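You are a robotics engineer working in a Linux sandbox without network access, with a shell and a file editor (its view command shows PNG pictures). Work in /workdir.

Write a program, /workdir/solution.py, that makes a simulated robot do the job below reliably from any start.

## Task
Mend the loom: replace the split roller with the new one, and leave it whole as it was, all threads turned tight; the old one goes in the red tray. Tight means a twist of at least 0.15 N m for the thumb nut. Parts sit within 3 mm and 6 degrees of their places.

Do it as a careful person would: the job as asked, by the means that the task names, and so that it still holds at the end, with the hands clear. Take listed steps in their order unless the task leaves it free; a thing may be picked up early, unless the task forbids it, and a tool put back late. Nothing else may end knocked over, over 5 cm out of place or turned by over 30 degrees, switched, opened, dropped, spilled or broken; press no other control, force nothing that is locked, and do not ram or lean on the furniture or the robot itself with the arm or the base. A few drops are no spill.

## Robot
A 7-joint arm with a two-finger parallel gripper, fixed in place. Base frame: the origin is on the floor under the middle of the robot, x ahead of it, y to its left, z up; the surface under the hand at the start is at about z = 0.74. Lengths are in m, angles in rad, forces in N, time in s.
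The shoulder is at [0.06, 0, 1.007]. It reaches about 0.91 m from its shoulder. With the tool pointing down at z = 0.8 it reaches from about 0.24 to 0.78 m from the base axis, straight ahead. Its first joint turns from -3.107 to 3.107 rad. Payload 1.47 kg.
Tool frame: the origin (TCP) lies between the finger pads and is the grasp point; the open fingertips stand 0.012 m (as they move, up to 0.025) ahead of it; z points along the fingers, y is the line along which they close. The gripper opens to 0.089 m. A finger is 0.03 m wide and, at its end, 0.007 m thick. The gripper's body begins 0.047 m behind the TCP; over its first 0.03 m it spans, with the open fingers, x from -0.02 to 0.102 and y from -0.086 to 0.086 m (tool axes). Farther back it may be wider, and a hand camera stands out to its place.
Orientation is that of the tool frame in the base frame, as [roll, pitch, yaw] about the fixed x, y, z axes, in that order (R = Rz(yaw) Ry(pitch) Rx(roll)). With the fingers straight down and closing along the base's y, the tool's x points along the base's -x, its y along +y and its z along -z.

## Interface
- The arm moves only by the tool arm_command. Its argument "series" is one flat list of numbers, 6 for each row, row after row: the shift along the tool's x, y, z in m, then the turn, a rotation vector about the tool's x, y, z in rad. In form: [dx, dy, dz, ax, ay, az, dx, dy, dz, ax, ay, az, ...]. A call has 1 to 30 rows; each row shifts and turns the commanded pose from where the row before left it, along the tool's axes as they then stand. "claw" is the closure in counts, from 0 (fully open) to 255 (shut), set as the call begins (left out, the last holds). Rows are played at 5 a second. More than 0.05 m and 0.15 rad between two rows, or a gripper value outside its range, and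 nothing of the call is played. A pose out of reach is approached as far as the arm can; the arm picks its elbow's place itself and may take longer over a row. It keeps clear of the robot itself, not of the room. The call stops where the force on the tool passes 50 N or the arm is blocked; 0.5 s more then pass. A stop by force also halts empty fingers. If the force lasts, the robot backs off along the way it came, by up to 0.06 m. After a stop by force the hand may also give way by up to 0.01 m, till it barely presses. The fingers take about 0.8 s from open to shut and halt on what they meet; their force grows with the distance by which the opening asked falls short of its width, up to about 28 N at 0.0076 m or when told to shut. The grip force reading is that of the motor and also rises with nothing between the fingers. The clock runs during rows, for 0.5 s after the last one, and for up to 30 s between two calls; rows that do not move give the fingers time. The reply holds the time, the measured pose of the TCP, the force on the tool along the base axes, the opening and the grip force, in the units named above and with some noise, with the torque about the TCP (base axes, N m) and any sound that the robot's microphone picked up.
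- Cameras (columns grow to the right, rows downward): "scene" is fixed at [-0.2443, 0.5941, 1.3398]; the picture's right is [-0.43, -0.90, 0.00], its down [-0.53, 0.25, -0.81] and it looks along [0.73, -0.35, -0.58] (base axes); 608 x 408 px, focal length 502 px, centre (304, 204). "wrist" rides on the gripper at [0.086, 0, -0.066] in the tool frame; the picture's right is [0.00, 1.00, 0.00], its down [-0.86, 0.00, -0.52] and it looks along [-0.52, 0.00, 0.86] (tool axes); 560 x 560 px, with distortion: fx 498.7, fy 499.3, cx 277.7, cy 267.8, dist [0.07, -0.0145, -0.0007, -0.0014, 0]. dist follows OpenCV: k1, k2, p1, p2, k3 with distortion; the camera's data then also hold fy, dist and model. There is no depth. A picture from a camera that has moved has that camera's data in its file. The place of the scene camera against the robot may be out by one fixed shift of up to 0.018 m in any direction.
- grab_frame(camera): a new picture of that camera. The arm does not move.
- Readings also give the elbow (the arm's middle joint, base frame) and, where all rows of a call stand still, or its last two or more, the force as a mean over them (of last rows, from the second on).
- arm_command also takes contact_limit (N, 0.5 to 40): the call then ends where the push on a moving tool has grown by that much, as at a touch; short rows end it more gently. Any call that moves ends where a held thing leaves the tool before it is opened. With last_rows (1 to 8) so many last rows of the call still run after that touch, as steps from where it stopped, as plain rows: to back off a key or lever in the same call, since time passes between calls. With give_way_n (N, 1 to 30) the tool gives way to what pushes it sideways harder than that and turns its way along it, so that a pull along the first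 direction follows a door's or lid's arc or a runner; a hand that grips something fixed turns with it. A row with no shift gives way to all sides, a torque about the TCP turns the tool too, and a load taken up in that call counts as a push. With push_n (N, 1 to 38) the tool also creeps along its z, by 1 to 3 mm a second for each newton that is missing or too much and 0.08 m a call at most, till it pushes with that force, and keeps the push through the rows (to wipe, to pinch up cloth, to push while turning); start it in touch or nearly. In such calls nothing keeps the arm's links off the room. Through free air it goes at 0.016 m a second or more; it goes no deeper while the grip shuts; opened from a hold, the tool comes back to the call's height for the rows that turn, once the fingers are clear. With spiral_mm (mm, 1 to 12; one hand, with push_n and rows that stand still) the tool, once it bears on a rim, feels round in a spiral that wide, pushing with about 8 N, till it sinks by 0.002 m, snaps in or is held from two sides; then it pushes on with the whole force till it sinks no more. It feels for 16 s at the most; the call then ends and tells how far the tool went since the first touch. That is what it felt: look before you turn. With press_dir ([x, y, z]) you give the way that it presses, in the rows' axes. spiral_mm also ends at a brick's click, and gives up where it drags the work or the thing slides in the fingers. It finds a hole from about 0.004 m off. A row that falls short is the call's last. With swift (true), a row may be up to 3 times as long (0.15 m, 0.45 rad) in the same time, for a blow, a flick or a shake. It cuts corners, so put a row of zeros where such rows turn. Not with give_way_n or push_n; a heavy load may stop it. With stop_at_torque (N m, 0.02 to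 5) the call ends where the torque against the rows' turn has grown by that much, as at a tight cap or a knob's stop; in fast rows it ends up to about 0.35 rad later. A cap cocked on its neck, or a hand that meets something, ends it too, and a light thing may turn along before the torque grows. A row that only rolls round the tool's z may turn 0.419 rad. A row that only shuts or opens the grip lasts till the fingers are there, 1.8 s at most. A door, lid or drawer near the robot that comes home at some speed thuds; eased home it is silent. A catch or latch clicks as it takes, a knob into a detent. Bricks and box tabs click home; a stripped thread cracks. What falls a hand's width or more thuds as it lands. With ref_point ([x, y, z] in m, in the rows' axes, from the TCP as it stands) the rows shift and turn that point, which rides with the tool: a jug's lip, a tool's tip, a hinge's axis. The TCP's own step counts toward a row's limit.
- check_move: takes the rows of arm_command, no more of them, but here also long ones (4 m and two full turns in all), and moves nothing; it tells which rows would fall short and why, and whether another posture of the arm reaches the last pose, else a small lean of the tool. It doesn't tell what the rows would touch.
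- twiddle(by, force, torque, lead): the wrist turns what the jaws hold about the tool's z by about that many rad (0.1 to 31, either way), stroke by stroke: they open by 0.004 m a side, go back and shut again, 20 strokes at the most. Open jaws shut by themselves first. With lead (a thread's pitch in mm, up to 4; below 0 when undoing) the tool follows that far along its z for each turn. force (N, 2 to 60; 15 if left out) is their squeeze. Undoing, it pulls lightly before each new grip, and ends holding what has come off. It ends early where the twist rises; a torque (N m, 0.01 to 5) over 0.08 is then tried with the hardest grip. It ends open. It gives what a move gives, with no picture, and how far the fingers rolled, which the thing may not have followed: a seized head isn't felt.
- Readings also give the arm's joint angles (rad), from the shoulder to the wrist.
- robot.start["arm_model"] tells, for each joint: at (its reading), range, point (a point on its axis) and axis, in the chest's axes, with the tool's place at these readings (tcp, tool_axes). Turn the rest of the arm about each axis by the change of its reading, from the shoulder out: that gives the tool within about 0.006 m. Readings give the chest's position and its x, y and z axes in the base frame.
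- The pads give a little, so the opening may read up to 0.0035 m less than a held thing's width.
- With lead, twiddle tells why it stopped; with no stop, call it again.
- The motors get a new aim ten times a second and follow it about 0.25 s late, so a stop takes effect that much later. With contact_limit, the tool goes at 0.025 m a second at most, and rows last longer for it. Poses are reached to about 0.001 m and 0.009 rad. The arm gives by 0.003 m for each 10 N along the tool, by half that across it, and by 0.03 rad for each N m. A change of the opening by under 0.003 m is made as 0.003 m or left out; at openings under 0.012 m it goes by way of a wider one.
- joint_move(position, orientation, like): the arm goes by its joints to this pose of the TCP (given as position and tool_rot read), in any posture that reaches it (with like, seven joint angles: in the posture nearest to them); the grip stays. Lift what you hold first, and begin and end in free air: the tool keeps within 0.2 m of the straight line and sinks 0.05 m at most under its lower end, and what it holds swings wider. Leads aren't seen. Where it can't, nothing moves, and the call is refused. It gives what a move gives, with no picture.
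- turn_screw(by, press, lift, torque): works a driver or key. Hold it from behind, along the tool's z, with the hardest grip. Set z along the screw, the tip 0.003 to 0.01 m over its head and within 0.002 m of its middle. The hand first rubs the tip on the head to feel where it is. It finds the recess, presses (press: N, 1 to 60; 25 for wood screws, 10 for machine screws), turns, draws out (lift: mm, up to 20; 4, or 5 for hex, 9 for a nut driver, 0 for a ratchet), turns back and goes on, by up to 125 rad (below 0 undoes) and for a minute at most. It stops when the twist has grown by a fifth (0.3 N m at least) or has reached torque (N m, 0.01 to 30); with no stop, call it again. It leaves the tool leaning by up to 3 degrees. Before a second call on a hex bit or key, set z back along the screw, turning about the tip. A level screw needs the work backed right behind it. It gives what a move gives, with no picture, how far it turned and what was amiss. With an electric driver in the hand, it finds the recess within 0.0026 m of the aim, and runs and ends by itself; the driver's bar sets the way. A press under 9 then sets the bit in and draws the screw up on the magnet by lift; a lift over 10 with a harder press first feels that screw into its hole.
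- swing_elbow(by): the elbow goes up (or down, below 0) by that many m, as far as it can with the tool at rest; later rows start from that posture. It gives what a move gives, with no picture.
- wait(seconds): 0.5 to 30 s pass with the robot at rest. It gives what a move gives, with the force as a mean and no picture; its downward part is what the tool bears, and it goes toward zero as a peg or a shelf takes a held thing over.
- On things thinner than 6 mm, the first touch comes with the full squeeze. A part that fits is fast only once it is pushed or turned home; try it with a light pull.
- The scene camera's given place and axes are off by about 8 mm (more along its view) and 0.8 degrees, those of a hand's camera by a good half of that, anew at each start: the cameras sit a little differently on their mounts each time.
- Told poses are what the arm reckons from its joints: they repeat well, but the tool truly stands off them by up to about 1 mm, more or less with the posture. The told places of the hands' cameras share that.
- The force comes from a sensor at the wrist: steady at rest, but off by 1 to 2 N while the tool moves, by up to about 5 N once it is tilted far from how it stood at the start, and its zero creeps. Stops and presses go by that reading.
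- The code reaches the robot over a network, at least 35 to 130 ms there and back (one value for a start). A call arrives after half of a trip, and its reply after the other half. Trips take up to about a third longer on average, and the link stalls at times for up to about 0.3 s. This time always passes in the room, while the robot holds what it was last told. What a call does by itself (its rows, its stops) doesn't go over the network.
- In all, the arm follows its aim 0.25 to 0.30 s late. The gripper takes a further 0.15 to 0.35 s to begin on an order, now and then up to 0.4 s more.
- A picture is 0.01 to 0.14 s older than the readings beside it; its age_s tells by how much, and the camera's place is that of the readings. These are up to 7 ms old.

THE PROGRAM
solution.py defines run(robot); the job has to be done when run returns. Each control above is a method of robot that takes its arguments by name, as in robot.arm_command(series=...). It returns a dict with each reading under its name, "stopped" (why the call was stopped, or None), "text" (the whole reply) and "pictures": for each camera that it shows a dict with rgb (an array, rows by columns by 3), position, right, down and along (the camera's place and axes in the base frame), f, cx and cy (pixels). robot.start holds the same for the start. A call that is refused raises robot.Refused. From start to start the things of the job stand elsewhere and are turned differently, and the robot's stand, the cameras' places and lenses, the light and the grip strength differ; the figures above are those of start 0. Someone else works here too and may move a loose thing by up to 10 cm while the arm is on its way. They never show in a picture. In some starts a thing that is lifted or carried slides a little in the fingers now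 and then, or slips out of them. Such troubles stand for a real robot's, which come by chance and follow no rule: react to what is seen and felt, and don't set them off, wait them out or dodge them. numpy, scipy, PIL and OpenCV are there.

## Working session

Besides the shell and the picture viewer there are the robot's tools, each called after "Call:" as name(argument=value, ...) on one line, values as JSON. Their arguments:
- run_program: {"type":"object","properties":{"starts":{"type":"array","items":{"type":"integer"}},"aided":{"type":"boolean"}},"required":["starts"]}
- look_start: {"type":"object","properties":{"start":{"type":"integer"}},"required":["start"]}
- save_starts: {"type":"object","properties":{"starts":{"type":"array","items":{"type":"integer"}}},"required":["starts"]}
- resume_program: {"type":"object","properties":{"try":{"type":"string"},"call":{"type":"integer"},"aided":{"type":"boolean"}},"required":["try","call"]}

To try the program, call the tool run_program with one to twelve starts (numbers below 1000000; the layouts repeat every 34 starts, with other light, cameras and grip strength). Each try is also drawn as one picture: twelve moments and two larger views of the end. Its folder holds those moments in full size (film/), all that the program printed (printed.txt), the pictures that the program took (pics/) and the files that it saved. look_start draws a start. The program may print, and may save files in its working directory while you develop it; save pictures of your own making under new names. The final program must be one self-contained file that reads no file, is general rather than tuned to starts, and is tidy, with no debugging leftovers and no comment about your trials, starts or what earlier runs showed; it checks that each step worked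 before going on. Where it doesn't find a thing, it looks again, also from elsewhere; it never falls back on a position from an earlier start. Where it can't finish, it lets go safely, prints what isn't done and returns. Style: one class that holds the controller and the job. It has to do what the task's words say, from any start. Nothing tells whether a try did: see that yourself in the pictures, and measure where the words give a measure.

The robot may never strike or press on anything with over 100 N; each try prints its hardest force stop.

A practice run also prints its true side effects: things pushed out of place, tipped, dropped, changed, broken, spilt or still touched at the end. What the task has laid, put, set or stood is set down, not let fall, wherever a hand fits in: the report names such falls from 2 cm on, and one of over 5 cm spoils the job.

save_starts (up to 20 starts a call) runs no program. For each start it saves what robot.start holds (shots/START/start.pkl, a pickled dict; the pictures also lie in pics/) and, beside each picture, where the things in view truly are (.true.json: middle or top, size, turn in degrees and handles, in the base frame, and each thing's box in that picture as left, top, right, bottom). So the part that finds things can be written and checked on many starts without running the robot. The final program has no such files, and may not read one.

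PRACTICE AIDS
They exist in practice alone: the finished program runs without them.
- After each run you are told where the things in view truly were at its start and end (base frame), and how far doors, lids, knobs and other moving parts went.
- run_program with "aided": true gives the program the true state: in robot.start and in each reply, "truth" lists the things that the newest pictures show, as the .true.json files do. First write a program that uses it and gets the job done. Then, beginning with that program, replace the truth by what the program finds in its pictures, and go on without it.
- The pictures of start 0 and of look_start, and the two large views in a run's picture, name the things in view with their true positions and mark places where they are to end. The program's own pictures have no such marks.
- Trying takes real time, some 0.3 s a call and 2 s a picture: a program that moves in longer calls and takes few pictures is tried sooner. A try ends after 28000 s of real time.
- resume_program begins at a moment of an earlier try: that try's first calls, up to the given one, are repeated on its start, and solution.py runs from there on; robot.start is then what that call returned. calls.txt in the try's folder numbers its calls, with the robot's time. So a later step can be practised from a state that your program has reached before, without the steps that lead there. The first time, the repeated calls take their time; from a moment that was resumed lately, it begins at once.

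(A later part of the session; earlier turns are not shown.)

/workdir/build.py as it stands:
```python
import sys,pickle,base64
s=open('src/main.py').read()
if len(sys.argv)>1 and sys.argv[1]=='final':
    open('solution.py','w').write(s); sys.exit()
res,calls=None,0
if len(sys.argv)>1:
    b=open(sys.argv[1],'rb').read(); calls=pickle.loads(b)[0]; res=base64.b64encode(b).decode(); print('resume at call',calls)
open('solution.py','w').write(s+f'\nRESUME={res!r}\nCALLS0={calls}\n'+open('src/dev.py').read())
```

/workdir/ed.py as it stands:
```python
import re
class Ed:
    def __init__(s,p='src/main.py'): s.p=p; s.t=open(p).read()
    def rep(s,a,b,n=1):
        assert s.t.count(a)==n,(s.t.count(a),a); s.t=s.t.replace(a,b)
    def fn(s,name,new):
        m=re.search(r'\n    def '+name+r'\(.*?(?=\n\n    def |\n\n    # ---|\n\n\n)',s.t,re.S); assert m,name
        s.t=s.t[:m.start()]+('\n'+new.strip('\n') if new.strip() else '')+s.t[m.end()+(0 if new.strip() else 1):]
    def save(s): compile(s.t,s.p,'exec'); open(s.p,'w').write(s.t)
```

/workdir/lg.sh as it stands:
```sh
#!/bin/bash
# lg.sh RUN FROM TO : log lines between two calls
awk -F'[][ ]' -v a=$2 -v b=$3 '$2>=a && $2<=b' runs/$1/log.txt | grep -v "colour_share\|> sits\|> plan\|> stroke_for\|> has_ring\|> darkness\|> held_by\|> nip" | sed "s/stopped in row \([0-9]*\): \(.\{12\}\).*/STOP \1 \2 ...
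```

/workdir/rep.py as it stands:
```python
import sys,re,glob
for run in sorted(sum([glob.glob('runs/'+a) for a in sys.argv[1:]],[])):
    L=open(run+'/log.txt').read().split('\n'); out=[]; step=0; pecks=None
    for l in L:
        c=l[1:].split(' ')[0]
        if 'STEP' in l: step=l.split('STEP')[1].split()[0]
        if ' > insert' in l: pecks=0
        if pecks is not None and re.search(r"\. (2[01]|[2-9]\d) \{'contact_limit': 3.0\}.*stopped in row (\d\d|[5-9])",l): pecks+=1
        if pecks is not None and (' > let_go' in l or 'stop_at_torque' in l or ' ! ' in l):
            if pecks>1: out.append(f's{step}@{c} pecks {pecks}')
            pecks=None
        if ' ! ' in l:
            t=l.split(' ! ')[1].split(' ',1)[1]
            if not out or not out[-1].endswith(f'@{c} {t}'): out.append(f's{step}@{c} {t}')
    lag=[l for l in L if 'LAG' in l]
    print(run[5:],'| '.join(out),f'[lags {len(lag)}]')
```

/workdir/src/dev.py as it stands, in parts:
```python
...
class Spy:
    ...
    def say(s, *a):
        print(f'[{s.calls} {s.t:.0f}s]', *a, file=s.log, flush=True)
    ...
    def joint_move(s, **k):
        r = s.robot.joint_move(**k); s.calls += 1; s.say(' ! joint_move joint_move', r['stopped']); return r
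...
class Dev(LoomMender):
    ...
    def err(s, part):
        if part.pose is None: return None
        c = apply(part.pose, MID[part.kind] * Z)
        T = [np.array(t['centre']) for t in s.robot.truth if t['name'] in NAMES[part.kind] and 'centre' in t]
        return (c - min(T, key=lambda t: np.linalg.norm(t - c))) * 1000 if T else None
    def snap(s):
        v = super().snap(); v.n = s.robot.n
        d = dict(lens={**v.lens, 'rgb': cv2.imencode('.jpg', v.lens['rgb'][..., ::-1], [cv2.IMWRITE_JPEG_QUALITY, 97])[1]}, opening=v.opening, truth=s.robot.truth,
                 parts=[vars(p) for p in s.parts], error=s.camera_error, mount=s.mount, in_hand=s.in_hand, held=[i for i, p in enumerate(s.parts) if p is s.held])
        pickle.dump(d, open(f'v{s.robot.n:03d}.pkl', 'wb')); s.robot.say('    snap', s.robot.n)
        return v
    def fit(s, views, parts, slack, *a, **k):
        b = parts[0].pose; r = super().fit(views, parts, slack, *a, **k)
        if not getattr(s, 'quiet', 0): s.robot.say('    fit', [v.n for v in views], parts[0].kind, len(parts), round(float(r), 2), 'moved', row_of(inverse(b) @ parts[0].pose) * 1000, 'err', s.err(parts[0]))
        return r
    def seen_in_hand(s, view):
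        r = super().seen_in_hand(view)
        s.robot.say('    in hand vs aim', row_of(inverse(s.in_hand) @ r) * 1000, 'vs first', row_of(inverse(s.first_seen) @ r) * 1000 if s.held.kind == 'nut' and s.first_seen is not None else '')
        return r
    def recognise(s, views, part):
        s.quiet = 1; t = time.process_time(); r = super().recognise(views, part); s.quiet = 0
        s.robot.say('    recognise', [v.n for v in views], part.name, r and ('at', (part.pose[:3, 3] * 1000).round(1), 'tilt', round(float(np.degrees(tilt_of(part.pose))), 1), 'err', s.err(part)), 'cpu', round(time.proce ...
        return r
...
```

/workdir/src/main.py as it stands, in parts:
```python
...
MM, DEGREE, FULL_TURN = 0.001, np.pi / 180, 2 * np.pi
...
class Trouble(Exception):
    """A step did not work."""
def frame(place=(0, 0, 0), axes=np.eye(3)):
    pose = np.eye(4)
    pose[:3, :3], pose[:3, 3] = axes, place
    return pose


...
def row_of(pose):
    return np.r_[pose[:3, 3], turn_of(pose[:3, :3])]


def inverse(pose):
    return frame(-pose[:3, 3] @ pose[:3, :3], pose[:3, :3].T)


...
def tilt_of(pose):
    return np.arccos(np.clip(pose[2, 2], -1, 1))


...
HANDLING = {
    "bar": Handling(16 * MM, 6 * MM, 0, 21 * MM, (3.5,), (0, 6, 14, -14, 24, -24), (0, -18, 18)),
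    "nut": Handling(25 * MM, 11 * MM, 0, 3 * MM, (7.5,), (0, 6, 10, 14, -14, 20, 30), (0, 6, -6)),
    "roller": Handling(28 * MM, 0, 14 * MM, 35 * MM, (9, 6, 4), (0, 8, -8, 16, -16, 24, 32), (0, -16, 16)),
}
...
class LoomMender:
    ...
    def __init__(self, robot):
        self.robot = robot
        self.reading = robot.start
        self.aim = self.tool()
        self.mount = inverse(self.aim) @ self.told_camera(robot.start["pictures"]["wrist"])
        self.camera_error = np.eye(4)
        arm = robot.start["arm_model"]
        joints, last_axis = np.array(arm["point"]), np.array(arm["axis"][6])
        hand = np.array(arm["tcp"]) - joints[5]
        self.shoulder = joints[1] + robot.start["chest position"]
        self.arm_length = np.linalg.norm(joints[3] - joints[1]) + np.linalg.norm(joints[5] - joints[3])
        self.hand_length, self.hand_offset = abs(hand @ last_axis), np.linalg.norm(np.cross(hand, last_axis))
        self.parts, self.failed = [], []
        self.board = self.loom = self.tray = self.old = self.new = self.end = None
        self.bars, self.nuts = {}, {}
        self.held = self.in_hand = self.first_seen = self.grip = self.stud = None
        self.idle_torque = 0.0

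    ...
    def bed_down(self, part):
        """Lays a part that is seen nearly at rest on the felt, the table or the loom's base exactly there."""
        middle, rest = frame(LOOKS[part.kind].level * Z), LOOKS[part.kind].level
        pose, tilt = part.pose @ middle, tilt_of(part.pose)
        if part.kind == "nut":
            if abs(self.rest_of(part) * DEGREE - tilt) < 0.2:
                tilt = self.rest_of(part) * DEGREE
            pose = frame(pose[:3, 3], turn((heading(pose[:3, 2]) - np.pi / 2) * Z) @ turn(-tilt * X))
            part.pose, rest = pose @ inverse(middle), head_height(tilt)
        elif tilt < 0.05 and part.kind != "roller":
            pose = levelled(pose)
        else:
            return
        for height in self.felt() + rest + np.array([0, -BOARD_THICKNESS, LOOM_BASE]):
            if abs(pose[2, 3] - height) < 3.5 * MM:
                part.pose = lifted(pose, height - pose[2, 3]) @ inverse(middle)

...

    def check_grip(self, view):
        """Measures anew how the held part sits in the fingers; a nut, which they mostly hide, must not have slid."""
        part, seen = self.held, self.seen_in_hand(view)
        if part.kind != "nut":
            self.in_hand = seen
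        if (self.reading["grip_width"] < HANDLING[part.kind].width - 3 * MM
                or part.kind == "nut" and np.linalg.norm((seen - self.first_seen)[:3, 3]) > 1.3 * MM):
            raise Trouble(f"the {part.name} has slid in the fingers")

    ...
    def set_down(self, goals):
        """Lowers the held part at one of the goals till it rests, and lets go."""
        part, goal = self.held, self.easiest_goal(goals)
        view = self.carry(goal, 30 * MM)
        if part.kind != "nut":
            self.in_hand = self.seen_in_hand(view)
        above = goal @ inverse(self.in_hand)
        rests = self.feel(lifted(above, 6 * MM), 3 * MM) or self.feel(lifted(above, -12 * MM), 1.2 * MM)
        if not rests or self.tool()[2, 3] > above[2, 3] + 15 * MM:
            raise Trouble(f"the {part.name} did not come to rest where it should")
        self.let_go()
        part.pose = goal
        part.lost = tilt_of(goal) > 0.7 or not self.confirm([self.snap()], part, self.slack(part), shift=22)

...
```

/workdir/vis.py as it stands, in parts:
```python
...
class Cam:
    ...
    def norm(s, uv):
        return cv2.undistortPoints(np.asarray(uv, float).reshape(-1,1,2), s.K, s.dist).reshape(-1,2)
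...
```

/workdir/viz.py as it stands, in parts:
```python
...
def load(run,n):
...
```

```bash
cd /workdir && python - <<'E'
from ed import Ed
e=Ed()
e.fn('seen_in_hand','''
    def measure_grip(self, view):
        """Measures in a picture how the held part sits in the fingers; returns how far that is from what was thought."""
        part, before, fits = self.held, self.in_hand, []
        long = part.kind != "nut"
        slack = [0.5 * MM, 5 * MM, 5 * MM * long, 0.2 * long, 0, 0.005 * long]
        for slide in np.arange(-48, 49, 12) * MM if long else [0]:
            part.pose = view.tool @ before @ frame(slide * Y)
            fits.append((self.fit([view], [part], slack, shift=40) + 0.08 * (slide == 0), part.pose))
        part.pose = max(fits, key=by_score)[1]
        self.in_hand = inverse(view.tool) @ part.pose
        return np.linalg.norm((self.in_hand - before)[:3, 3])
''')
e.fn('check_grip','''
    def check_grip(self, view):
        """Raises Trouble if the held part has slid too far to be put in; of a nut, a picture does not tell which way."""
        part = self.held
        slid = self.measure_grip(view) > (1.3 if part.kind == "nut" else 12) * MM
        if slid or self.reading["grip_width"] < HANDLING[part.kind].width - 3 * MM:
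            raise Trouble(f"the {part.name} has slid in the fingers")
''')
e.rep('''        if part.kind == "nut":
            self.first_seen = self.seen_in_hand(self.snap())''','''        if part.kind == "nut" and tilt_of(part.pose) < 0.1:
            self.measure_grip(self.snap())''')
e.rep('''            self.in_hand = self.seen_in_hand(view)''','''            self.measure_grip(view)''')
e.rep("self.first_seen = self.grip","self.grip")
e.save()
d=Ed('src/dev.py')
i=d.t.index('    def seen_in_hand'); j=d.t.index('    def recognise')
d.t=d.t[:i]+'''    def measure_grip(s, view):
        b = s.in_hand; s.quiet = 1; r = super().measure_grip(view); s.quiet = 0
        s.robot.say('    in hand vs aim', row_of(inverse(b) @ s.in_hand) * 1000, s.held.kind, 'err', s.err(s.held))
        return r
'''+d.t[j:]
d.save()
E
grep -n "first_seen\|seen_in_hand" src/*.py | grep -v "main_v"; ./lg.sh 029_start27 338 352 170 | grep -v snap
```

```text
[338 620s] . 12 {'cl': 3.0} [410.6 342.7 862.2] F [-0.4, -0.6, 0.3] T -0.04 w 0.0241 q7 -2.175 ['STOP 4 the force on
[339 621s] . 1 [410.5 342.6 868.2] F [-0.4, 0.0, -0.5] T -0.06 w 0.0241 q7 -2.164 
[340 622s] . 1 [409.4 342.7 867.9] F [-0.5, -0.3, -0.6] T -0.05 w 0.0241 q7 -2.161 
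[341 625s] . 20 {'cl': 3.0} [408.4 342.5 859.1] F [-1.3, -0.3, -4.1] T -0.05 w 0.0241 q7 -2.166 ['STOP 12 the force on
[342 626s] . 8 {'cl': 3.0} [409.1 342.9 861.3] F [-0.4, -0.5, -0.7] T -0.05 w 0.0241 q7 -2.164 ['STOP 3 the force on
[343 629s] . 11 {'sat': 0.15} [408.9 342.4 860.6] F [-0.4, -0.7, -0.6] T -0.05 w 0.0241 q7 1.854 Q[ 1.7 0.3 -0.9 2.1 0.3 0.9 1.9] 
[344 631s] . 9 {'cl': 3.0} [408.9 342.3 865. ] F [-0.9, -0.4, -0.8] T -0.06 w 0.0241 q7 1.862 Q[ 1.7 0.3 -0.9 2.1 0.3 0.9 1.9] 
[344 631s] = held_by_thread False
[345 632s] . 1 [408.5 342.3 873.2] F [-0.6, -0.1, -0.5] T -0.06 w 0.0241 q7 1.885 Q[ 1.7 0.3 -0.9 2.1 0.3 0.9 1.9] 
[345 632s] > insert
[346 639s] . 30 [410. 343.1 884.1] F [-0.6, -0.4, -0.6] T -0.04 w 0.0241 q7 -1.88 
[347 641s] . 6 [410.1 342.2 874.8] F [-0.5, -0.27, -0.87] T -0.04 w 0.0241 q7 -2.159 
[348 641s] fit [66] nut 1 0.68 moved [-0.5 0. -0.1 0. 0. 0. ] err [-0.3 0.4 0.5]
[348 641s] in hand vs aim [-0.5 0. -0.1 0. 0. -0. ] vs first [-0.1 -0. -1.5 -0. 0. -0. ]
[348 641s] ! insert the thumb nut has slid in the fingers
[348 641s] ! start_thread the thumb nut has slid in the fingers
[348 641s] > stand_clear
[349 642s] . 1 [409.8 342.2 885.3] F [-0.8, -0.1, -0.6] T -0.04 w 0.0241 q7 -2.15 
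[349 642s] > set_down
[350 645s] . 14 [325. 311.2 809.8] F [-0.76, -0.2, -1.08] T -0.06 w 0.0241 q7 -1.009 
[352 648s] . 9 {'cl': 3.0} [324.8 311. 785.4] F [-0.9, -0.1, -0.8] T -0.06 w 0.0241 q7 -1.04 
```

```bash
cd /workdir && python - <<'E'
from ed import Ed
e=Ed()
e.rep('''            self.reading = self.robot.joint_move(position=start["position"], orientation=start["tool_rot"],
                                                 like=start["joint angles"])
''','''            with suppress(self.robot.Refused):
                self.reading = self.robot.joint_move(position=start["position"], orientation=start["tool_rot"],
                                                     like=start["joint angles"])
''')
e.rep("from itertools import product\n","from contextlib import suppress\nfrom itertools import product\n")
e.rep("            except Trouble as latest:","            except (Trouble, self.robot.Refused) as latest:")
e.save()
import glob,pickle
for run in sorted(glob.glob('runs/02[1-9]_*')):
    vs=sorted(glob.glob(run+'/v*.pkl'))
    if len(vs)<70: continue
    T=pickle.load(open(vs[-1],'rb'))['truth']
    print(run[5:],[(t['yaw'],t.get('tilt')) for t in T if t['name']=='spring bar'],end='; ')
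E
cat shots/0/pics/*wrist*.true.json | head -c 1500
```

```text
021_start1 [(-45.0, 0), (-45.0, 0)]; 021_start11 [(-45.0, 0), (-45.0, 0)]; 021_start12 [(-42.0, 0), (-42.0, 0)]; 021_start2 [(-45.0, 0), (-45.0, 0)]; 021_start29 [(-45.0, 0), (-45.0, 0)]; 021_start30 [(-45.0, 0), (-45.0, 0)]; 021_start6 [(-43.0, 0), (-43.0, 0)]; 021_start9 [(-46.0, 0), (-46.0, 0)]; 023_start11 [(-45.0, 0), (-45.0, 0)]; 023_start12 [(-45.0, 0), (-45.0, 0)]; 023_start2 [(-45.0, 0), (-45.0, 0)]; 023_start25 [(-46.0, 0), (-46.0, 0)]; 023_start26 [(-45.0, 0), (-45.0, 0)]; 023_start6 [(-46.0, 0), (-46.0, 0)]; 023_start7 [(-45.0, 0), (-45.0, 0)]; 025_start13 [(-45.0, 0), (-45.0, 0)]; 025_start14 [(-46.0, 0), (-46.0, 0)]; 025_start15 [(-45.0, 0), (-44.0, 0)]; 025_start16 [(-45.0, 0), (-45.0, 0)]; 025_start22 [(-45.0, 0), (-45.0, 0)]; 025_start3 [(-45.0, 0), (-45.0, 0)]; 025_start4 [(-45.0, 0), (-45.0, 0)]; 025_start5 [(-45.0, 0), (-45.0, 0)]; 029_start19 [(-46.0, 0), (-46.0, 0)]; 029_start20 [(-46.0, 0), (-46.0, 0)]; 029_start21 [(-45.0, 0), (-45.0, 0)]; 029_start24 [(-45.0, 0), (-45.0, 0)]; 029_start27 [(-45.0, 0), (-45.0, 0)]; 029_start28 [(-46.0, 0), (-46.0, 0)]; 029_start31 [(-45.0, 0), (-45.0, 0)]; 029_start32 [(-46.0, 0), (-46.0, 0)]; 029_start33 [(-45.0, 0), (-45.0, 0)]; {"time_s": 0.0, "things": [{"name": "roller", "centre": [0.364, 0.463, 0.793], "size": [0.128, 0.028, 0.028], "yaw": 45.0, "tilt": 6, "foot_top_z": [0.778, 0.808], "box": [446, -33, 557, 95]}, {"name": "spring bar", "centre": [0.383, 0.445, 0.823], "size": [0.064, 0.132, 0.018], "yaw": -45.0, "tilt": 0, "foot_top_z": [0.814, 0.832], "box": [354, -33, 578, 182]}, {"name": "roller", "centre": [0.212, 0.455, 0.766], "size": [0.128, 0.028, 0.028], "yaw": -89.0, "tilt": 9, "foot_top_z": [0.75, 0.782]}, {"name": "spring bar", "centre":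 [0.515, 0.312, 0.823], "size": [0.064, 0.132, 0.018], "yaw": -45.0, "tilt": 0, "foot_top_z": [0.814, 0.832], "box": [149, 166, 342, 339]}, {"name": "thumb nut", "centre": [0.344, 0.406, 0.834], "size": [0.026, 0.026, 0.016], "yaw": -45.0, "tilt": 0, "foot_top_z": [0.826, 0.842], "box": [395, -30, 451, 19]}, {"name": "thumb nut", "centre": [0.421, 0.484, 0.834], "size": [0.026, 0.026, 0.016], "yaw": -45.0, "tilt": 0, "foot_top_z": [0.826, 0.842], "box": [506, 116, 559, 163]}, {"name": "thumb nut", "centre": [0.477, 0.273, 0.834], "size": [0.026, 0.026, 0.016], "yaw": -45.0, "tilt": 0, "foot_top_z": [0.826, 0.842], "box": [167, 202, 209, 242]}, {"name": "thumb nut", "centre": [0.554, 0.351, 0.834], "size": [0.026, 0.026, 0.016], "yaw": -45.0, "tilt": 0, "foot_top_z": [0.826, 0.842], "box": [285, 300, 320, 334]}, {"name": "split roller", "centre": [0.534, 0.294, 0.793], "size": [0.128, 0.028, 0.028], "yaw": 45.0, "tilt": 6, "foot_top_z": [0.778, 0.808],
```

```bash
cd /workdir && python build.py
```

```text
(no output)
```

Call:
run_program(starts=[102,103,104,105,106,107,108,109,110,111], aided=true)

```text
start 102: the program ran to its end; ended at 836 s after 448 calls; force stops 0; side effects: none; picture: runs/030_start102/film.png
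truly, at the start (base frame, m): roller middle [0.364, 0.463, 0.793], turned 45.0 degrees; spring bar middle [0.383, 0.445, 0.823], turned -45.0 degrees; roller middle [0.212, 0.455, 0.766], turned -89.0 degrees; spring bar middle [0.515, 0.312, 0.823], turned -45.0 degrees; thumb nut middle [0.344, 0.406, 0.834], turned -45.0 degrees; thumb nut middle [0.421, 0.484, 0.834], turned -45.0 degrees; thumb nut middle [0.477, 0.273, 0.834], turned -45.0 degrees; thumb nut middle [0.554, 0.351, 0.834], turned -45.0 degrees; split roller middle [0.534, 0.294, 0.793], turned 45.0 degrees; scrap tray top [0.643, 0.177, 0.756], turned -45.0 degrees; loom frame middle [0.449, 0.378, 0.793], turned -45.0 degrees; green project board middle [0.438, 0.339, 0.748], turned -45.0 degrees
truly, at the end (base frame, m): roller middle [0.367, 0.46, 0.793], turned 44.0 degrees; spring bar middle [0.385, 0.441, 0.823], turned -46.0 degrees; roller middle [0.534, 0.287, 0.793], turned -136.0 degrees; spring bar middle [0.517, 0.305, 0.823], turned -46.0 degrees; thumb nut middle [0.346, 0.402, 0.834], turned -68.0 degrees; thumb nut middle [0.425, 0.479, 0.834], turned -67.0 degrees; thumb nut middle [0.477, 0.268, 0.834], turned -26.0 degrees; thumb nut middle [0.556, 0.344, 0.834], turned 164.0 degrees; split roller middle [0.644, 0.176, 0.77], turned 45.0 degrees; scrap tray top [0.644, 0.177, 0.756], turned -45.0 degrees; loom frame middle [0.451, 0.373, 0.793], turned -46.0 degrees; green project board middle [0.439, 0.339, 0.748], turned -45.0 degrees; leaflet middle [0.695, 0.491, 0.873], turned -39.0 degrees; red tray middle [0.644, 0.177, 0.763], turned -45.0 degrees
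Trying again: the fingers did not close on the thumb nut.
The loom is mended.

start 103: the program ran to its end; ended at 765 s after 427 calls; force stops 0; side effects: none; picture: runs/030_start103/film.png
truly, at the start (base frame, m): roller middle [0.399, 0.499, 0.793], turned 45.0 degrees; spring bar middle [0.418, 0.48, 0.823], turned -45.0 degrees; roller middle [0.25, 0.523, 0.766], turned 86.0 degrees; spring bar middle [0.551, 0.347, 0.823], turned -45.0 degrees; thumb nut middle [0.379, 0.441, 0.834], turned -45.0 degrees; thumb nut middle [0.457, 0.519, 0.834], turned -45.0 degrees; thumb nut middle [0.512, 0.308, 0.834], turned -45.0 degrees; thumb nut middle [0.59, 0.386, 0.834], turned -45.0 degrees; split roller middle [0.569, 0.329, 0.793], turned 45.0 degrees; scrap tray top [0.679, 0.212, 0.756], turned -45.0 degrees; green project board middle [0.474, 0.375, 0.748], turned -45.0 degrees; loom frame middle [0.484, 0.414, 0.793], turned -45.0 degrees
truly, at the end (base frame, m): roller middle [0.397, 0.499, 0.793], turned 44.0 degrees; spring bar middle [0.415, 0.48, 0.823], turned -46.0 degrees; roller middle [0.564, 0.327, 0.793], turned 44.0 degrees; spring bar middle [0.546, 0.345, 0.823], turned -46.0 degrees; thumb nut middle [0.376, 0.442, 0.834], turned -66.0 degrees; thumb nut middle [0.455, 0.518, 0.834], turned -68.0 degrees; thumb nut middle [0.507, 0.307, 0.834], turned 168.0 degrees; thumb nut middle [0.586, 0.384, 0.834], turned 174.0 degrees; split roller middle [0.677, 0.212, 0.77], turned 45.0 degrees; scrap tray top [0.679, 0.212, 0.756], turned -45.0 degrees; loom frame middle [0.481, 0.413, 0.793], turned -46.0 degrees; green project board middle [0.474, 0.375, 0.748], turned -45.0 degrees; red tray middle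 [0.679, 0.212, 0.763], turned -45.0 degrees; leaflet middle [0.688, 0.619, 0.873], turned -58.0 degrees
The loom is mended.

start 104: the program ran to its end; ended at 826 s after 472 calls; force stops 0; side effects: none; picture: runs/030_start104/film.png
truly, at the start (base frame, m): roller middle [0.4, 0.569, 0.793], turned 45.0 degrees; spring bar middle [0.418, 0.551, 0.823], turned -45.0 degrees; roller middle [0.284, 0.597, 0.766], turned 4.0 degrees; spring bar middle [0.551, 0.418, 0.823], turned -45.0 degrees; thumb nut middle [0.379, 0.512, 0.834], turned -45.0 degrees; thumb nut middle [0.457, 0.59, 0.834], turned -45.0 degrees; thumb nut middle [0.512, 0.379, 0.834], turned -45.0 degrees; thumb nut middle [0.59, 0.457, 0.834], turned -45.0 degrees; split roller middle [0.569, 0.4, 0.793], turned 45.0 degrees; scrap tray top [0.679, 0.283, 0.756], turned -45.0 degrees; green project board middle [0.474, 0.445, 0.748], turned -45.0 degrees; loom frame middle [0.484, 0.484, 0.793], turned -45.0 degrees
truly, at the end (base frame, m): roller middle [0.403, 0.565, 0.793], turned 45.0 degrees; spring bar middle [0.422, 0.547, 0.823], turned -45.0 degrees; roller middle [0.574, 0.395, 0.793], turned -135.0 degrees; spring bar middle [0.556, 0.414, 0.823], turned -45.0 degrees; thumb nut middle [0.383, 0.508, 0.834], turned -67.0 degrees; thumb nut middle [0.461, 0.586, 0.834], turned -67.0 degrees; thumb nut middle [0.516, 0.375, 0.834], turned 144.0 degrees; thumb nut middle [0.594, 0.453, 0.834], turned 118.0 degrees; split roller middle [0.681, 0.282, 0.77], turned 45.0 degrees; scrap tray top [0.679, 0.283, 0.756], turned -45.0 degrees; loom frame middle [0.489, 0.481, 0.793], turned -45.0 degrees; green project board middle [0.474, 0.445,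 0.748], turned -45.0 degrees; red tray middle [0.679, 0.283, 0.763], turned -45.0 degrees; leaflet middle [0.738, 0.65, 0.873], turned -54.0 degrees
Trying again: the thumb nut slipped out of the fingers.
The loom is mended.

start 105: the program ran to its end; ended at 803 s after 450 calls; force stops 0; side effects: none; picture: runs/030_start105/film.png
truly, at the start (base frame, m): roller middle [0.399, 0.428, 0.793], turned 45.0 degrees; spring bar middle [0.418, 0.409, 0.823], turned -45.0 degrees; roller middle [0.258, 0.411, 0.766], turned 155.0 degrees; spring bar middle [0.551, 0.276, 0.823], turned -45.0 degrees; thumb nut middle [0.379, 0.371, 0.834], turned -45.0 degrees; thumb nut middle [0.457, 0.448, 0.834], turned -45.0 degrees; thumb nut middle [0.512, 0.238, 0.834], turned -45.0 degrees; thumb nut middle [0.59, 0.315, 0.834], turned -45.0 degrees; split roller middle [0.569, 0.258, 0.793], turned 45.0 degrees; scrap tray top [0.679, 0.141, 0.756], turned -45.0 degrees; loom frame middle [0.484, 0.343, 0.793], turned -45.0 degrees; green project board middle [0.474, 0.304, 0.748], turned -45.0 degrees; red tray middle [0.679, 0.141, 0.763], turned -45.0 degrees; leaflet middle [0.708, 0.51, 0.873], turned -39.0 degrees
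truly, at the end (base frame, m): roller middle [0.396, 0.431, 0.793], turned 45.0 degrees; spring bar middle [0.414, 0.412, 0.823], turned -45.0 degrees; roller middle [0.563, 0.259, 0.793], turned 44.0 degrees; spring bar middle [0.545, 0.278, 0.823], turned -45.0 degrees; thumb nut middle [0.375, 0.373, 0.834], turned -64.0 degrees; thumb nut middle [0.454, 0.45, 0.834], turned -68.0 degrees; thumb nut middle [0.507, 0.239, 0.834], turned -65.0 degrees; thumb nut middle [0.585, 0.316, 0.834], turned -76.0 degrees; split roller middle [0.677, 0.143, 0.77], turned 45.0 degrees; scrap tray top [0.679, 0.142, 0.756], turned -45.0 degrees; loom frame middle [0.48, 0.345, 0.793], turned -45.0 degrees; green project board middle [0.474, 0.304, 0.748], turned -45.0 degrees; red tray middle [0.679, 0.142, 0.763], turned -45.0 degrees; leaflet middle [0.708, 0.51, 0.873], turned -39.0 degrees
Trying again: the thumb nut slipped out of the fingers.
The loom is mended.

start 106: the program ran to its end; ended at 726 s after 413 calls; force stops 0; side effects: none; picture: runs/030_start106/film.png
truly, at the start (base frame, m): roller middle [0.435, 0.463, 0.793], turned 45.0 degrees; spring bar middle [0.453, 0.445, 0.823], turned -45.0 degrees; roller middle [0.386, 0.552, 0.766], turned 92.0 degrees; spring bar middle [0.586, 0.312, 0.823], turned -45.0 degrees; thumb nut middle [0.414, 0.406, 0.834], turned -45.0 degrees; thumb nut middle [0.492, 0.484, 0.834], turned -45.0 degrees; thumb nut middle [0.547, 0.273, 0.834], turned -45.0 degrees; thumb nut middle [0.625, 0.351, 0.834], turned -45.0 degrees; split roller middle [0.605, 0.293, 0.793], turned 45.0 degrees; scrap tray top [0.714, 0.177, 0.756], turned -45.0 degrees
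truly, at the end (base frame, m): spring bar middle [0.451, 0.445, 0.823], turned -46.0 degrees; roller middle [0.6, 0.292, 0.793], turned 44.0 degrees; spring bar middle [0.582, 0.312, 0.823], turned -46.0 degrees; thumb nut middle [0.412, 0.407, 0.834], turned -67.0 degrees; thumb nut middle [0.543, 0.273, 0.834], turned -64.0 degrees; thumb nut middle [0.622, 0.35, 0.834], turned 166.0 degrees; split roller middle [0.713, 0.177, 0.77], turned 45.0 degrees; scrap tray top [0.714, 0.177, 0.756], turned -45.0 degrees; loom frame middle [0.517, 0.378, 0.793], turned -46.0 degrees; green project board middle [0.509, 0.34, 0.748], turned -45.0 degrees; red tray middle [0.714, 0.177, 0.763], turned -45.0 degrees; leaflet middle [0.836, 0.514, 0.873], turned -30.0 degrees
The loom is mended.

start 107: the program ran to its end; ended at 740 s after 431 calls; force stops 0; side effects: none; picture: runs/030_start107/film.png
truly, at the start (base frame, m): roller middle [0.364, 0.463, 0.793], turned 45.0 degrees; spring bar middle [0.383, 0.445, 0.823], turned -45.0 degrees; roller middle [0.304, 0.602, 0.766], turned -1.0 degrees; spring bar middle [0.515, 0.312, 0.823], turned -45.0 degrees; thumb nut middle [0.344, 0.406, 0.834], turned -45.0 degrees; thumb nut middle [0.421, 0.484, 0.834], turned -45.0 degrees; thumb nut middle [0.477, 0.273, 0.834], turned -45.0 degrees; thumb nut middle [0.554, 0.351, 0.834], turned -45.0 degrees; split roller middle [0.534, 0.294, 0.793], turned 45.0 degrees; scrap tray top [0.643, 0.177, 0.756], turned -45.0 degrees
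truly, at the end (base frame, m): roller middle [0.367, 0.463, 0.793], turned 45.0 degrees; spring bar middle [0.386, 0.444, 0.823], turned -45.0 degrees; roller middle [0.54, 0.295, 0.793], turned 45.0 degrees; spring bar middle [0.52, 0.313, 0.823], turned -45.0 degrees; thumb nut middle [0.347, 0.405, 0.834], turned -65.0 degrees; thumb nut middle [0.424, 0.484, 0.834], turned -66.0 degrees; thumb nut middle [0.481, 0.273, 0.834], turned 164.0 degrees; thumb nut middle [0.558, 0.352, 0.834], turned 172.0 degrees; split roller middle [0.645, 0.178, 0.77], turned 45.0 degrees; scrap tray top [0.644, 0.177, 0.756], turned -45.0 degrees; loom frame middle [0.453, 0.378, 0.793], turned -45.0 degrees; green project board middle [0.439, 0.34, 0.748], turned -45.0 degrees; red tray middle [0.644, 0.177, 0.763], turned -45.0 degrees; leaflet middle [0.672, 0.566, 0.873], turned -49.0 degrees
The loom is mended.

start 108: the program ran to its end; ended at 968 s after 513 calls; force stops 0; side effects: none; picture: runs/030_start108/film.png
truly, at the start (base frame, m): roller middle [0.435, 0.534, 0.793], turned 45.0 degrees; spring bar middle [0.453, 0.515, 0.823], turned -45.0 degrees; roller middle [0.284, 0.622, 0.766], turned 23.0 degrees; spring bar middle [0.586, 0.383, 0.823], turned -45.0 degrees; thumb nut middle [0.414, 0.477, 0.834], turned -45.0 degrees; thumb nut middle [0.492, 0.554, 0.834], turned -45.0 degrees; thumb nut middle [0.547, 0.344, 0.834], turned -45.0 degrees; thumb nut middle [0.625, 0.421, 0.834], turned -45.0 degrees; split roller middle [0.605, 0.364, 0.793], turned 45.0 degrees; scrap tray top [0.714, 0.247, 0.756], turned -45.0 degrees; green project board middle [0.509, 0.41, 0.748], turned -45.0 degrees; loom frame middle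 [0.52, 0.449, 0.793], turned -45.0 degrees; red tray middle [0.714, 0.247, 0.763], turned -45.0 degrees
truly, at the end (base frame, m): roller middle [0.439, 0.531, 0.793], turned 45.0 degrees; spring bar middle [0.457, 0.513, 0.823], turned -45.0 degrees; roller middle [0.609, 0.362, 0.793], turned 45.0 degrees; spring bar middle [0.591, 0.38, 0.823], turned -45.0 degrees; thumb nut middle [0.418, 0.474, 0.834], turned -67.0 degrees; thumb nut middle [0.496, 0.552, 0.834], turned -69.0 degrees; thumb nut middle [0.552, 0.341, 0.834], turned 170.0 degrees; thumb nut middle [0.629, 0.419, 0.834], turned 60.0 degrees; split roller middle [0.716, 0.247, 0.77], turned 45.0 degrees; scrap tray top [0.715, 0.247, 0.756], turned -45.0 degrees; loom frame middle [0.524, 0.446, 0.793], turned -45.0 degrees; green project board middle [0.509, 0.41, 0.748], turned -45.0 degrees; red tray middle [0.715, 0.247, 0.763], turned -45.0 degrees; leaflet middle [0.786, 0.615, 0.873], turned -39.0 degrees
The loom is mended.

start 109: the program ran to its end; ended at 839 s after 438 calls; force stops 0; side effects: none; picture: runs/030_start109/film.png
truly, at the start (base frame, m): roller middle [0.364, 0.605, 0.793], turned 45.0 degrees; spring bar middle [0.383, 0.586, 0.823], turned -45.0 degrees; roller middle [0.307, 0.711, 0.766], turned 116.0 degrees; spring bar middle [0.515, 0.453, 0.823], turned -45.0 degrees; thumb nut middle [0.344, 0.547, 0.834], turned -45.0 degrees; thumb nut middle [0.421, 0.625, 0.834], turned -45.0 degrees; thumb nut middle [0.477, 0.414, 0.834], turned -45.0 degrees; thumb nut middle [0.554, 0.492, 0.834], turned -45.0 degrees; split roller middle [0.534, 0.435, 0.793], turned 45.0 degrees; scrap tray top [0.643, 0.318, 0.756], turned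 -45.0 degrees; loom frame middle [0.449, 0.52, 0.793], turned -45.0 degrees; green project board middle [0.438, 0.481, 0.748], turned -45.0 degrees; red tray middle [0.643, 0.318, 0.763], turned -45.0 degrees
truly, at the end (base frame, m): roller middle [0.363, 0.605, 0.793], turned 45.0 degrees; spring bar middle [0.381, 0.587, 0.823], turned -45.0 degrees; roller middle [0.531, 0.434, 0.793], turned 44.0 degrees; spring bar middle [0.512, 0.453, 0.823], turned -45.0 degrees; thumb nut middle [0.342, 0.549, 0.834], turned -65.0 degrees; thumb nut middle [0.42, 0.626, 0.834], turned -67.0 degrees; thumb nut middle [0.473, 0.415, 0.834], turned 164.0 degrees; thumb nut middle [0.552, 0.492, 0.834], turned 166.0 degrees; split roller middle [0.642, 0.318, 0.77], turned 45.0 degrees; scrap tray top [0.643, 0.319, 0.756], turned -45.0 degrees; loom frame middle [0.447, 0.52, 0.793], turned -45.0 degrees; green project board middle [0.438, 0.481, 0.748], turned -45.0 degrees; red tray middle [0.643, 0.319, 0.763], turned -45.0 degrees; leaflet middle [0.654, 0.706, 0.873], turned -31.0 degrees
Trying again: the spring bar slipped out of the fingers.
The loom is mended.

start 110: the program ran to its end; ended at 822 s after 455 calls; force stops 0; side effects: none; picture: runs/030_start110/film.png
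truly, at the start (base frame, m): roller middle [0.435, 0.463, 0.793], turned 45.0 degrees; spring bar middle [0.453, 0.445, 0.823], turned -45.0 degrees; roller middle [0.295, 0.626, 0.763], turned 132.0 degrees; spring bar middle [0.586, 0.312, 0.823], turned -45.0 degrees; thumb nut middle [0.414, 0.406, 0.834], turned -45.0 degrees; thumb nut middle [0.492, 0.484, 0.834], turned -45.0 degrees; thumb nut middle [0.547, 0.273, 0.834], turned -45.0 degrees; thumb nut middle [0.625, 0.351, 0.834], turned -45.0 degrees; split roller middle [0.604, 0.294, 0.793], turned 45.0 degrees; scrap tray top [0.714, 0.177, 0.756], turned -45.0 degrees; loom frame middle [0.52, 0.378, 0.793], turned -45.0 degrees
truly, at the end (base frame, m): spring bar middle [0.458, 0.443, 0.823], turned -45.0 degrees; roller middle [0.611, 0.294, 0.793], turned 45.0 degrees; spring bar middle [0.592, 0.311, 0.823], turned -45.0 degrees; thumb nut middle [0.553, 0.272, 0.834], turned -63.0 degrees; thumb nut middle [0.63, 0.35, 0.834], turned 25.0 degrees; split roller middle [0.716, 0.178, 0.77], turned 45.0 degrees; scrap tray top [0.714, 0.177, 0.756], turned -45.0 degrees; loom frame middle [0.524, 0.377, 0.793], turned -45.0 degrees; green project board middle [0.509, 0.339, 0.748], turned -45.0 degrees; red tray middle [0.714, 0.177, 0.763], turned -45.0 degrees; leaflet middle [0.839, 0.505, 0.873], turned -36.0 degrees
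Trying again: the spring bar slipped out of the fingers.
Trying again: the thumb nut slipped out of the fingers.
The loom is mended.

start 111: the program ran to its end; ended at 760 s after 423 calls; force stops 0; side effects: none; picture: runs/030_start111/film.png
truly, at the start (base frame, m): roller middle [0.328, 0.499, 0.793], turned 45.0 degrees; spring bar middle [0.347, 0.48, 0.823], turned -45.0 degrees; roller middle [0.208, 0.634, 0.766], turned -114.0 degrees; spring bar middle [0.48, 0.347, 0.823], turned -45.0 degrees; thumb nut middle [0.308, 0.441, 0.834], turned -45.0 degrees; thumb nut middle [0.386, 0.519, 0.834], turned -45.0 degrees; thumb nut middle [0.441, 0.308, 0.834], turned -45.0 degrees; thumb nut middle [0.519, 0.386, 0.834], turned -45.0 degrees; split roller middle [0.498, 0.329, 0.793], turned 45.0 degrees; scrap tray top [0.608, 0.212, 0.756], turned -45.0 degrees; loom frame middle [0.414, 0.414, 0.793], turned -45.0 degrees; green project board middle [0.403, 0.375, 0.748], turned -45.0 degrees; red tray middle [0.608, 0.212, 0.763], turned -45.0 degrees; leaflet middle [0.694, 0.535, 0.873], turned -61.0 degrees
truly, at the end (base frame, m): roller middle [0.326, 0.499, 0.793], turned 44.0 degrees; spring bar middle [0.344, 0.48, 0.823], turned -46.0 degrees; roller middle [0.493, 0.326, 0.793], turned -135.0 degrees; spring bar middle [0.474, 0.346, 0.823], turned -46.0 degrees; thumb nut middle [0.305, 0.442, 0.834], turned -68.0 degrees; thumb nut middle [0.383, 0.519, 0.834], turned -71.0 degrees; thumb nut middle [0.436, 0.307, 0.834], turned -97.0 degrees; thumb nut middle [0.515, 0.384, 0.834], turned 159.0 degrees; split roller middle [0.606, 0.212, 0.77], turned 45.0 degrees; loom frame middle [0.41, 0.413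, 0.793], turned -46.0 degrees; green project board middle [0.403, 0.375, 0.748], turned -45.0 degrees; red tray middle [0.608, 0.212, 0.763], turned -45.0 degrees; leaflet middle [0.694, 0.535, 0.873], turned -61.0 degrees
The loom is mended.
```

```bash
cd /workdir; python rep.py '030_*' | cut -c1-600
```

```text
030_start102 s9@324 the fingers did not close on the thumb nut [lags 0]
030_start103  [lags 1]
030_start104 s2@86 the thumb nut slipped out of the fingers [lags 0]
030_start105 s6@214 pecks 3| s7@240 pecks 4| s8@251 the thumb nut slipped out of the fingers [lags 0]
030_start106  [lags 0]
030_start107 s7@235 pecks 3 [lags 0]
030_start108  [lags 0]
030_start109 s7@221 the spring bar slipped out of the fingers [lags 1]
030_start110 s4@166 the spring bar slipped out of the fingers| s7@237 pecks 3| s8@248 the thumb nut slipped out of the fingers [lags 2]
030_start111  [lags 0]
```

```bash
cd /workdir && for r in 030_start111 030_start108; do a=$(grep "STEP 10" runs/$r/log.txt | sed 's/^\[\([0-9]*\).*/\1/'); ./lg.sh $r $((a-16)) $((a+34)) 130 | grep " \. \|STEP" | sed 's/\[[-0-9. ]*\] F \[[^]]*\]//' ; done | cut -c1-90 | head -70; cat > turnstat.py <<'E'
import glob,pickle,sys,numpy as np
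for run in sorted(sum([glob.glob('runs/'+a) for a in sys.argv[1:]],[])):
    vs=sorted(glob.glob(run+'/v*.pkl')); out={}
    for f in vs[-6:]:
        d=pickle.load(open(f,'rb')); T=d['truth']
        loom=[t for t in T if t['name']=='loom frame']
        for t in T:
            if t['name']=='thumb nut' and loom and (t['centre'][1]-t['centre'][0])>(loom[0]['centre'][1]-loom[0]['centre'][0]): out[t['centre'][0]>loom[0]['centre'][0]-0.066]=t['yaw']+45
    print(run[9:],list(out.values()),end='; ')
E
python turnstat.py '029_*' '030_*'
```

```text
[371 695s] . 16 {'sat': 0.12}  T 0.03 w 0.0255 q7 1.974 
[372 697s] . 1 {'claw': 149}  T 0.0 w 0.0369 q7 1.974 
[373 700s] . 13  T 0.01 w 0.0369 q7 -2.114 
[375 701s] . 2  T 0.0 w 0.0369 q7 -2.114 
[376 703s] . 1 {'claw': 255}  T 0.0 w 0.0239 q7 -2.114 
[377 705s] . 30 {'sat': 0.12}  T -0.12 w 0.0239 q7 -1.445 ['STOP 8 the torque g
[378 706s] . 1  T 0.14 w 0.0239 q7 -1.407 
[379 706s] . 1  T 0.18 w 0.0239 q7 -1.367 
[380 707s] . 1  T 0.17 w 0.0239 q7 -1.321 
[381 708s] . 1  T 0.2 w 0.0239 q7 -1.281 
[382 709s] . 1  T 0.23 w 0.0239 q7 -1.239 
[383 710s] . 1  T 0.24 w 0.0243 q7 -1.19 
[384 711s] . 1  T 0.4 w 0.0243 q7 -1.152 
[385 712s] . 1 {'claw': 149}  T 0.01 w 0.0372 q7 -1.141 
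[386 714s] . 6  T 0.01 w 0.0372 q7 -1.126 
[387 714s] STEP 10 fasten thumb nut
[388 717s] . 11 {'claw': 149}  T 0.0 w 0.0372 q7 -0.998 
[390 719s] . 2  T 0.01 w 0.0376 q7 -0.997 
[391 721s] . 9 {'cl': 3.0}  T 0.0 w 0.0372 q7 -0.993 
[392 722s] . 1 {'claw': 255}  T 0.0 w 0.0247 q7 -0.991 
[393 724s] . 30 {'sat': 0.12}  T -0.08 w 0.0239 q7 -0.737 ['STOP 4 the torque g
[394 725s] . 1  T 0.11 w 0.0239 q7 -0.703 
[395 726s] . 1  T 0.16 w 0.0239 q7 -0.661 
[396 726s] . 1  T 0.18 w 0.0239 q7 -0.618 
[397 727s] . 1  T 0.21 w 0.0239 q7 -0.574 
[398 728s] . 1  T 0.24 w 0.0239 q7 -0.529 
[399 729s] . 1  T 0.33 w 0.0239 q7 -0.487 
[400 730s] . 1 {'claw': 149}  T 0.01 w 0.0372 q7 -0.478 
[401 732s] . 6  T -0.01 w 0.0372 q7 -0.471 
[402 732s] STEP 11 fasten thumb nut
[403 735s] . 8 {'claw': 149}  T 0.01 w 0.0372 q7 -1.002 
[405 736s] . 2  T 0.0 w 0.0372 q7 -0.998 
[406 739s] . 9 {'cl': 3.0}  T 0.0 w 0.0372 q7 -0.997 
[407 740s] . 1 {'claw': 255}  T -0.04 w 0.0243 q7 -0.995 
[408 742s] . 30 {'sat': 0.12}  T -0.1 w 0.0239 q7 -0.775 ['STOP 4 the torque g
[409 742s] . 1  T 0.16 w 0.0239 q7 -0.744 
[410 743s] . 1  T 0.18 w 0.0239 q7 -0.702 
[411 744s] . 1  T 0.2 w 0.0239 q7 -0.654 
[412 745s] . 1  T 0.23 w 0.0239 q7 -0.618 
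[413 746s] . 1  T 0.23 w 0.0239 q7 -0.578 
[414 747s] . 1  T 0.24 w 0.0239 q7 -0.532 
[415 748s] . 1  T 0.33 w 0.0243 q7 -0.494 
[416 749s] . 1 {'claw': 149}  T 0.01 w 0.0372 q7 -0.485 
[417 751s] . 6  T 0.01 w 0.0372 q7 -0.478 
[418 751s] STEP 12 inspect
[419 755s] . 15 {'claw': 0}  T 0.02 w 0.0889 q7 -0.01 
[466 913s] . 30 {'sat': 0.12}  T -0.06 w 0.0259 q7 -1.751 ['STOP 3 the torque g
[467 914s] . 1  T 0.13 w 0.0259 q7 -1.714 
[468 915s] . 1  T 0.16 w 0.0259 q7 -1.676 
[469 916s] . 1  T 0.19 w 0.0259 q7 -1.634 
[470 917s] . 1  T 0.21 w 0.0259 q7 -1.59 
[471 917s] . 1  T 0.19 w 0.0259 q7 -1.548 
[472 918s] . 1  T 0.14 w 0.0259 q7 -1.506 
[473 919s] . 1  T 0.12 w 0.0259 q7 -1.463 
[474 920s] . 1  T 0.1 w 0.0256 q7 -1.424 
[475 921s] . 1  T 0.08 w 0.0256 q7 -1.375 
[476 922s] . 1  T 0.04 w 0.0253 q7 -1.335 
[477 923s] . 30 {'sat': 0.12}  T -0.14 w 0.024 q7 -1.147 ['STOP 4 the torque g
[478 924s] . 1  T 0.25 w 0.024 q7 -1.119 
[479 924s] . 1  T 0.27 w 0.024 q7 -1.079 
[480 926s] . 1 {'claw': 149}  T 0.0 w 0.0371 q7 -1.07 
[481 928s] . 6  T -0.01 w 0.0371 q7 -1.082 
[482 928s] STEP 10 fasten thumb nut
[483 931s] . 11 {'claw': 149}  T -0.01 w 0.0371 q7 -0.904 
[485 932s] . 2  T -0.01 w 0.0371 q7 -0.892 
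[486 934s] . 9 {'cl': 3.0}  T -0.01 w 0.0371 q7 -0.885 
[487 936s] . 1 {'claw': 255}  T 0.03 w 0.0243 q7 -0.88 
[488 937s] . 30 {'sat': 0.12}  T -0.11 w 0.024 q7 -0.693 ['STOP 3 the torque g
[489 938s] . 1  T 0.13 w 0.024 q7 -0.658 
[490 939s] . 1  T 0.16 w 0.024 q7 -0.62 
start19 [-21.0, -26.0]; start20 [-24.0, -25.0]; start21 [-23.0, -23.0]; start24 [-22.0, -22.0]; start27 [-20.0, -23.0]; start28 [-22.0, -23.0]; start31 [-26.0, -23.0]; start32 [-22.0, -24.0]; start33 [-20.0, -21.0]; start102 [-23.0, -22.0]; start103 [-21.0, -23.0]; start104 [-22.0, -22.0]; start105 [-19.0, -23.0]; start106 [-22.0, -26.0]; start107 [-20.0, -21.0]; start108 [-22.0, -24.0]; start109 [-20.0, -22.0]; start110 [-20.0, -22.0]; start111 [-23.0, -26.0]; 
```

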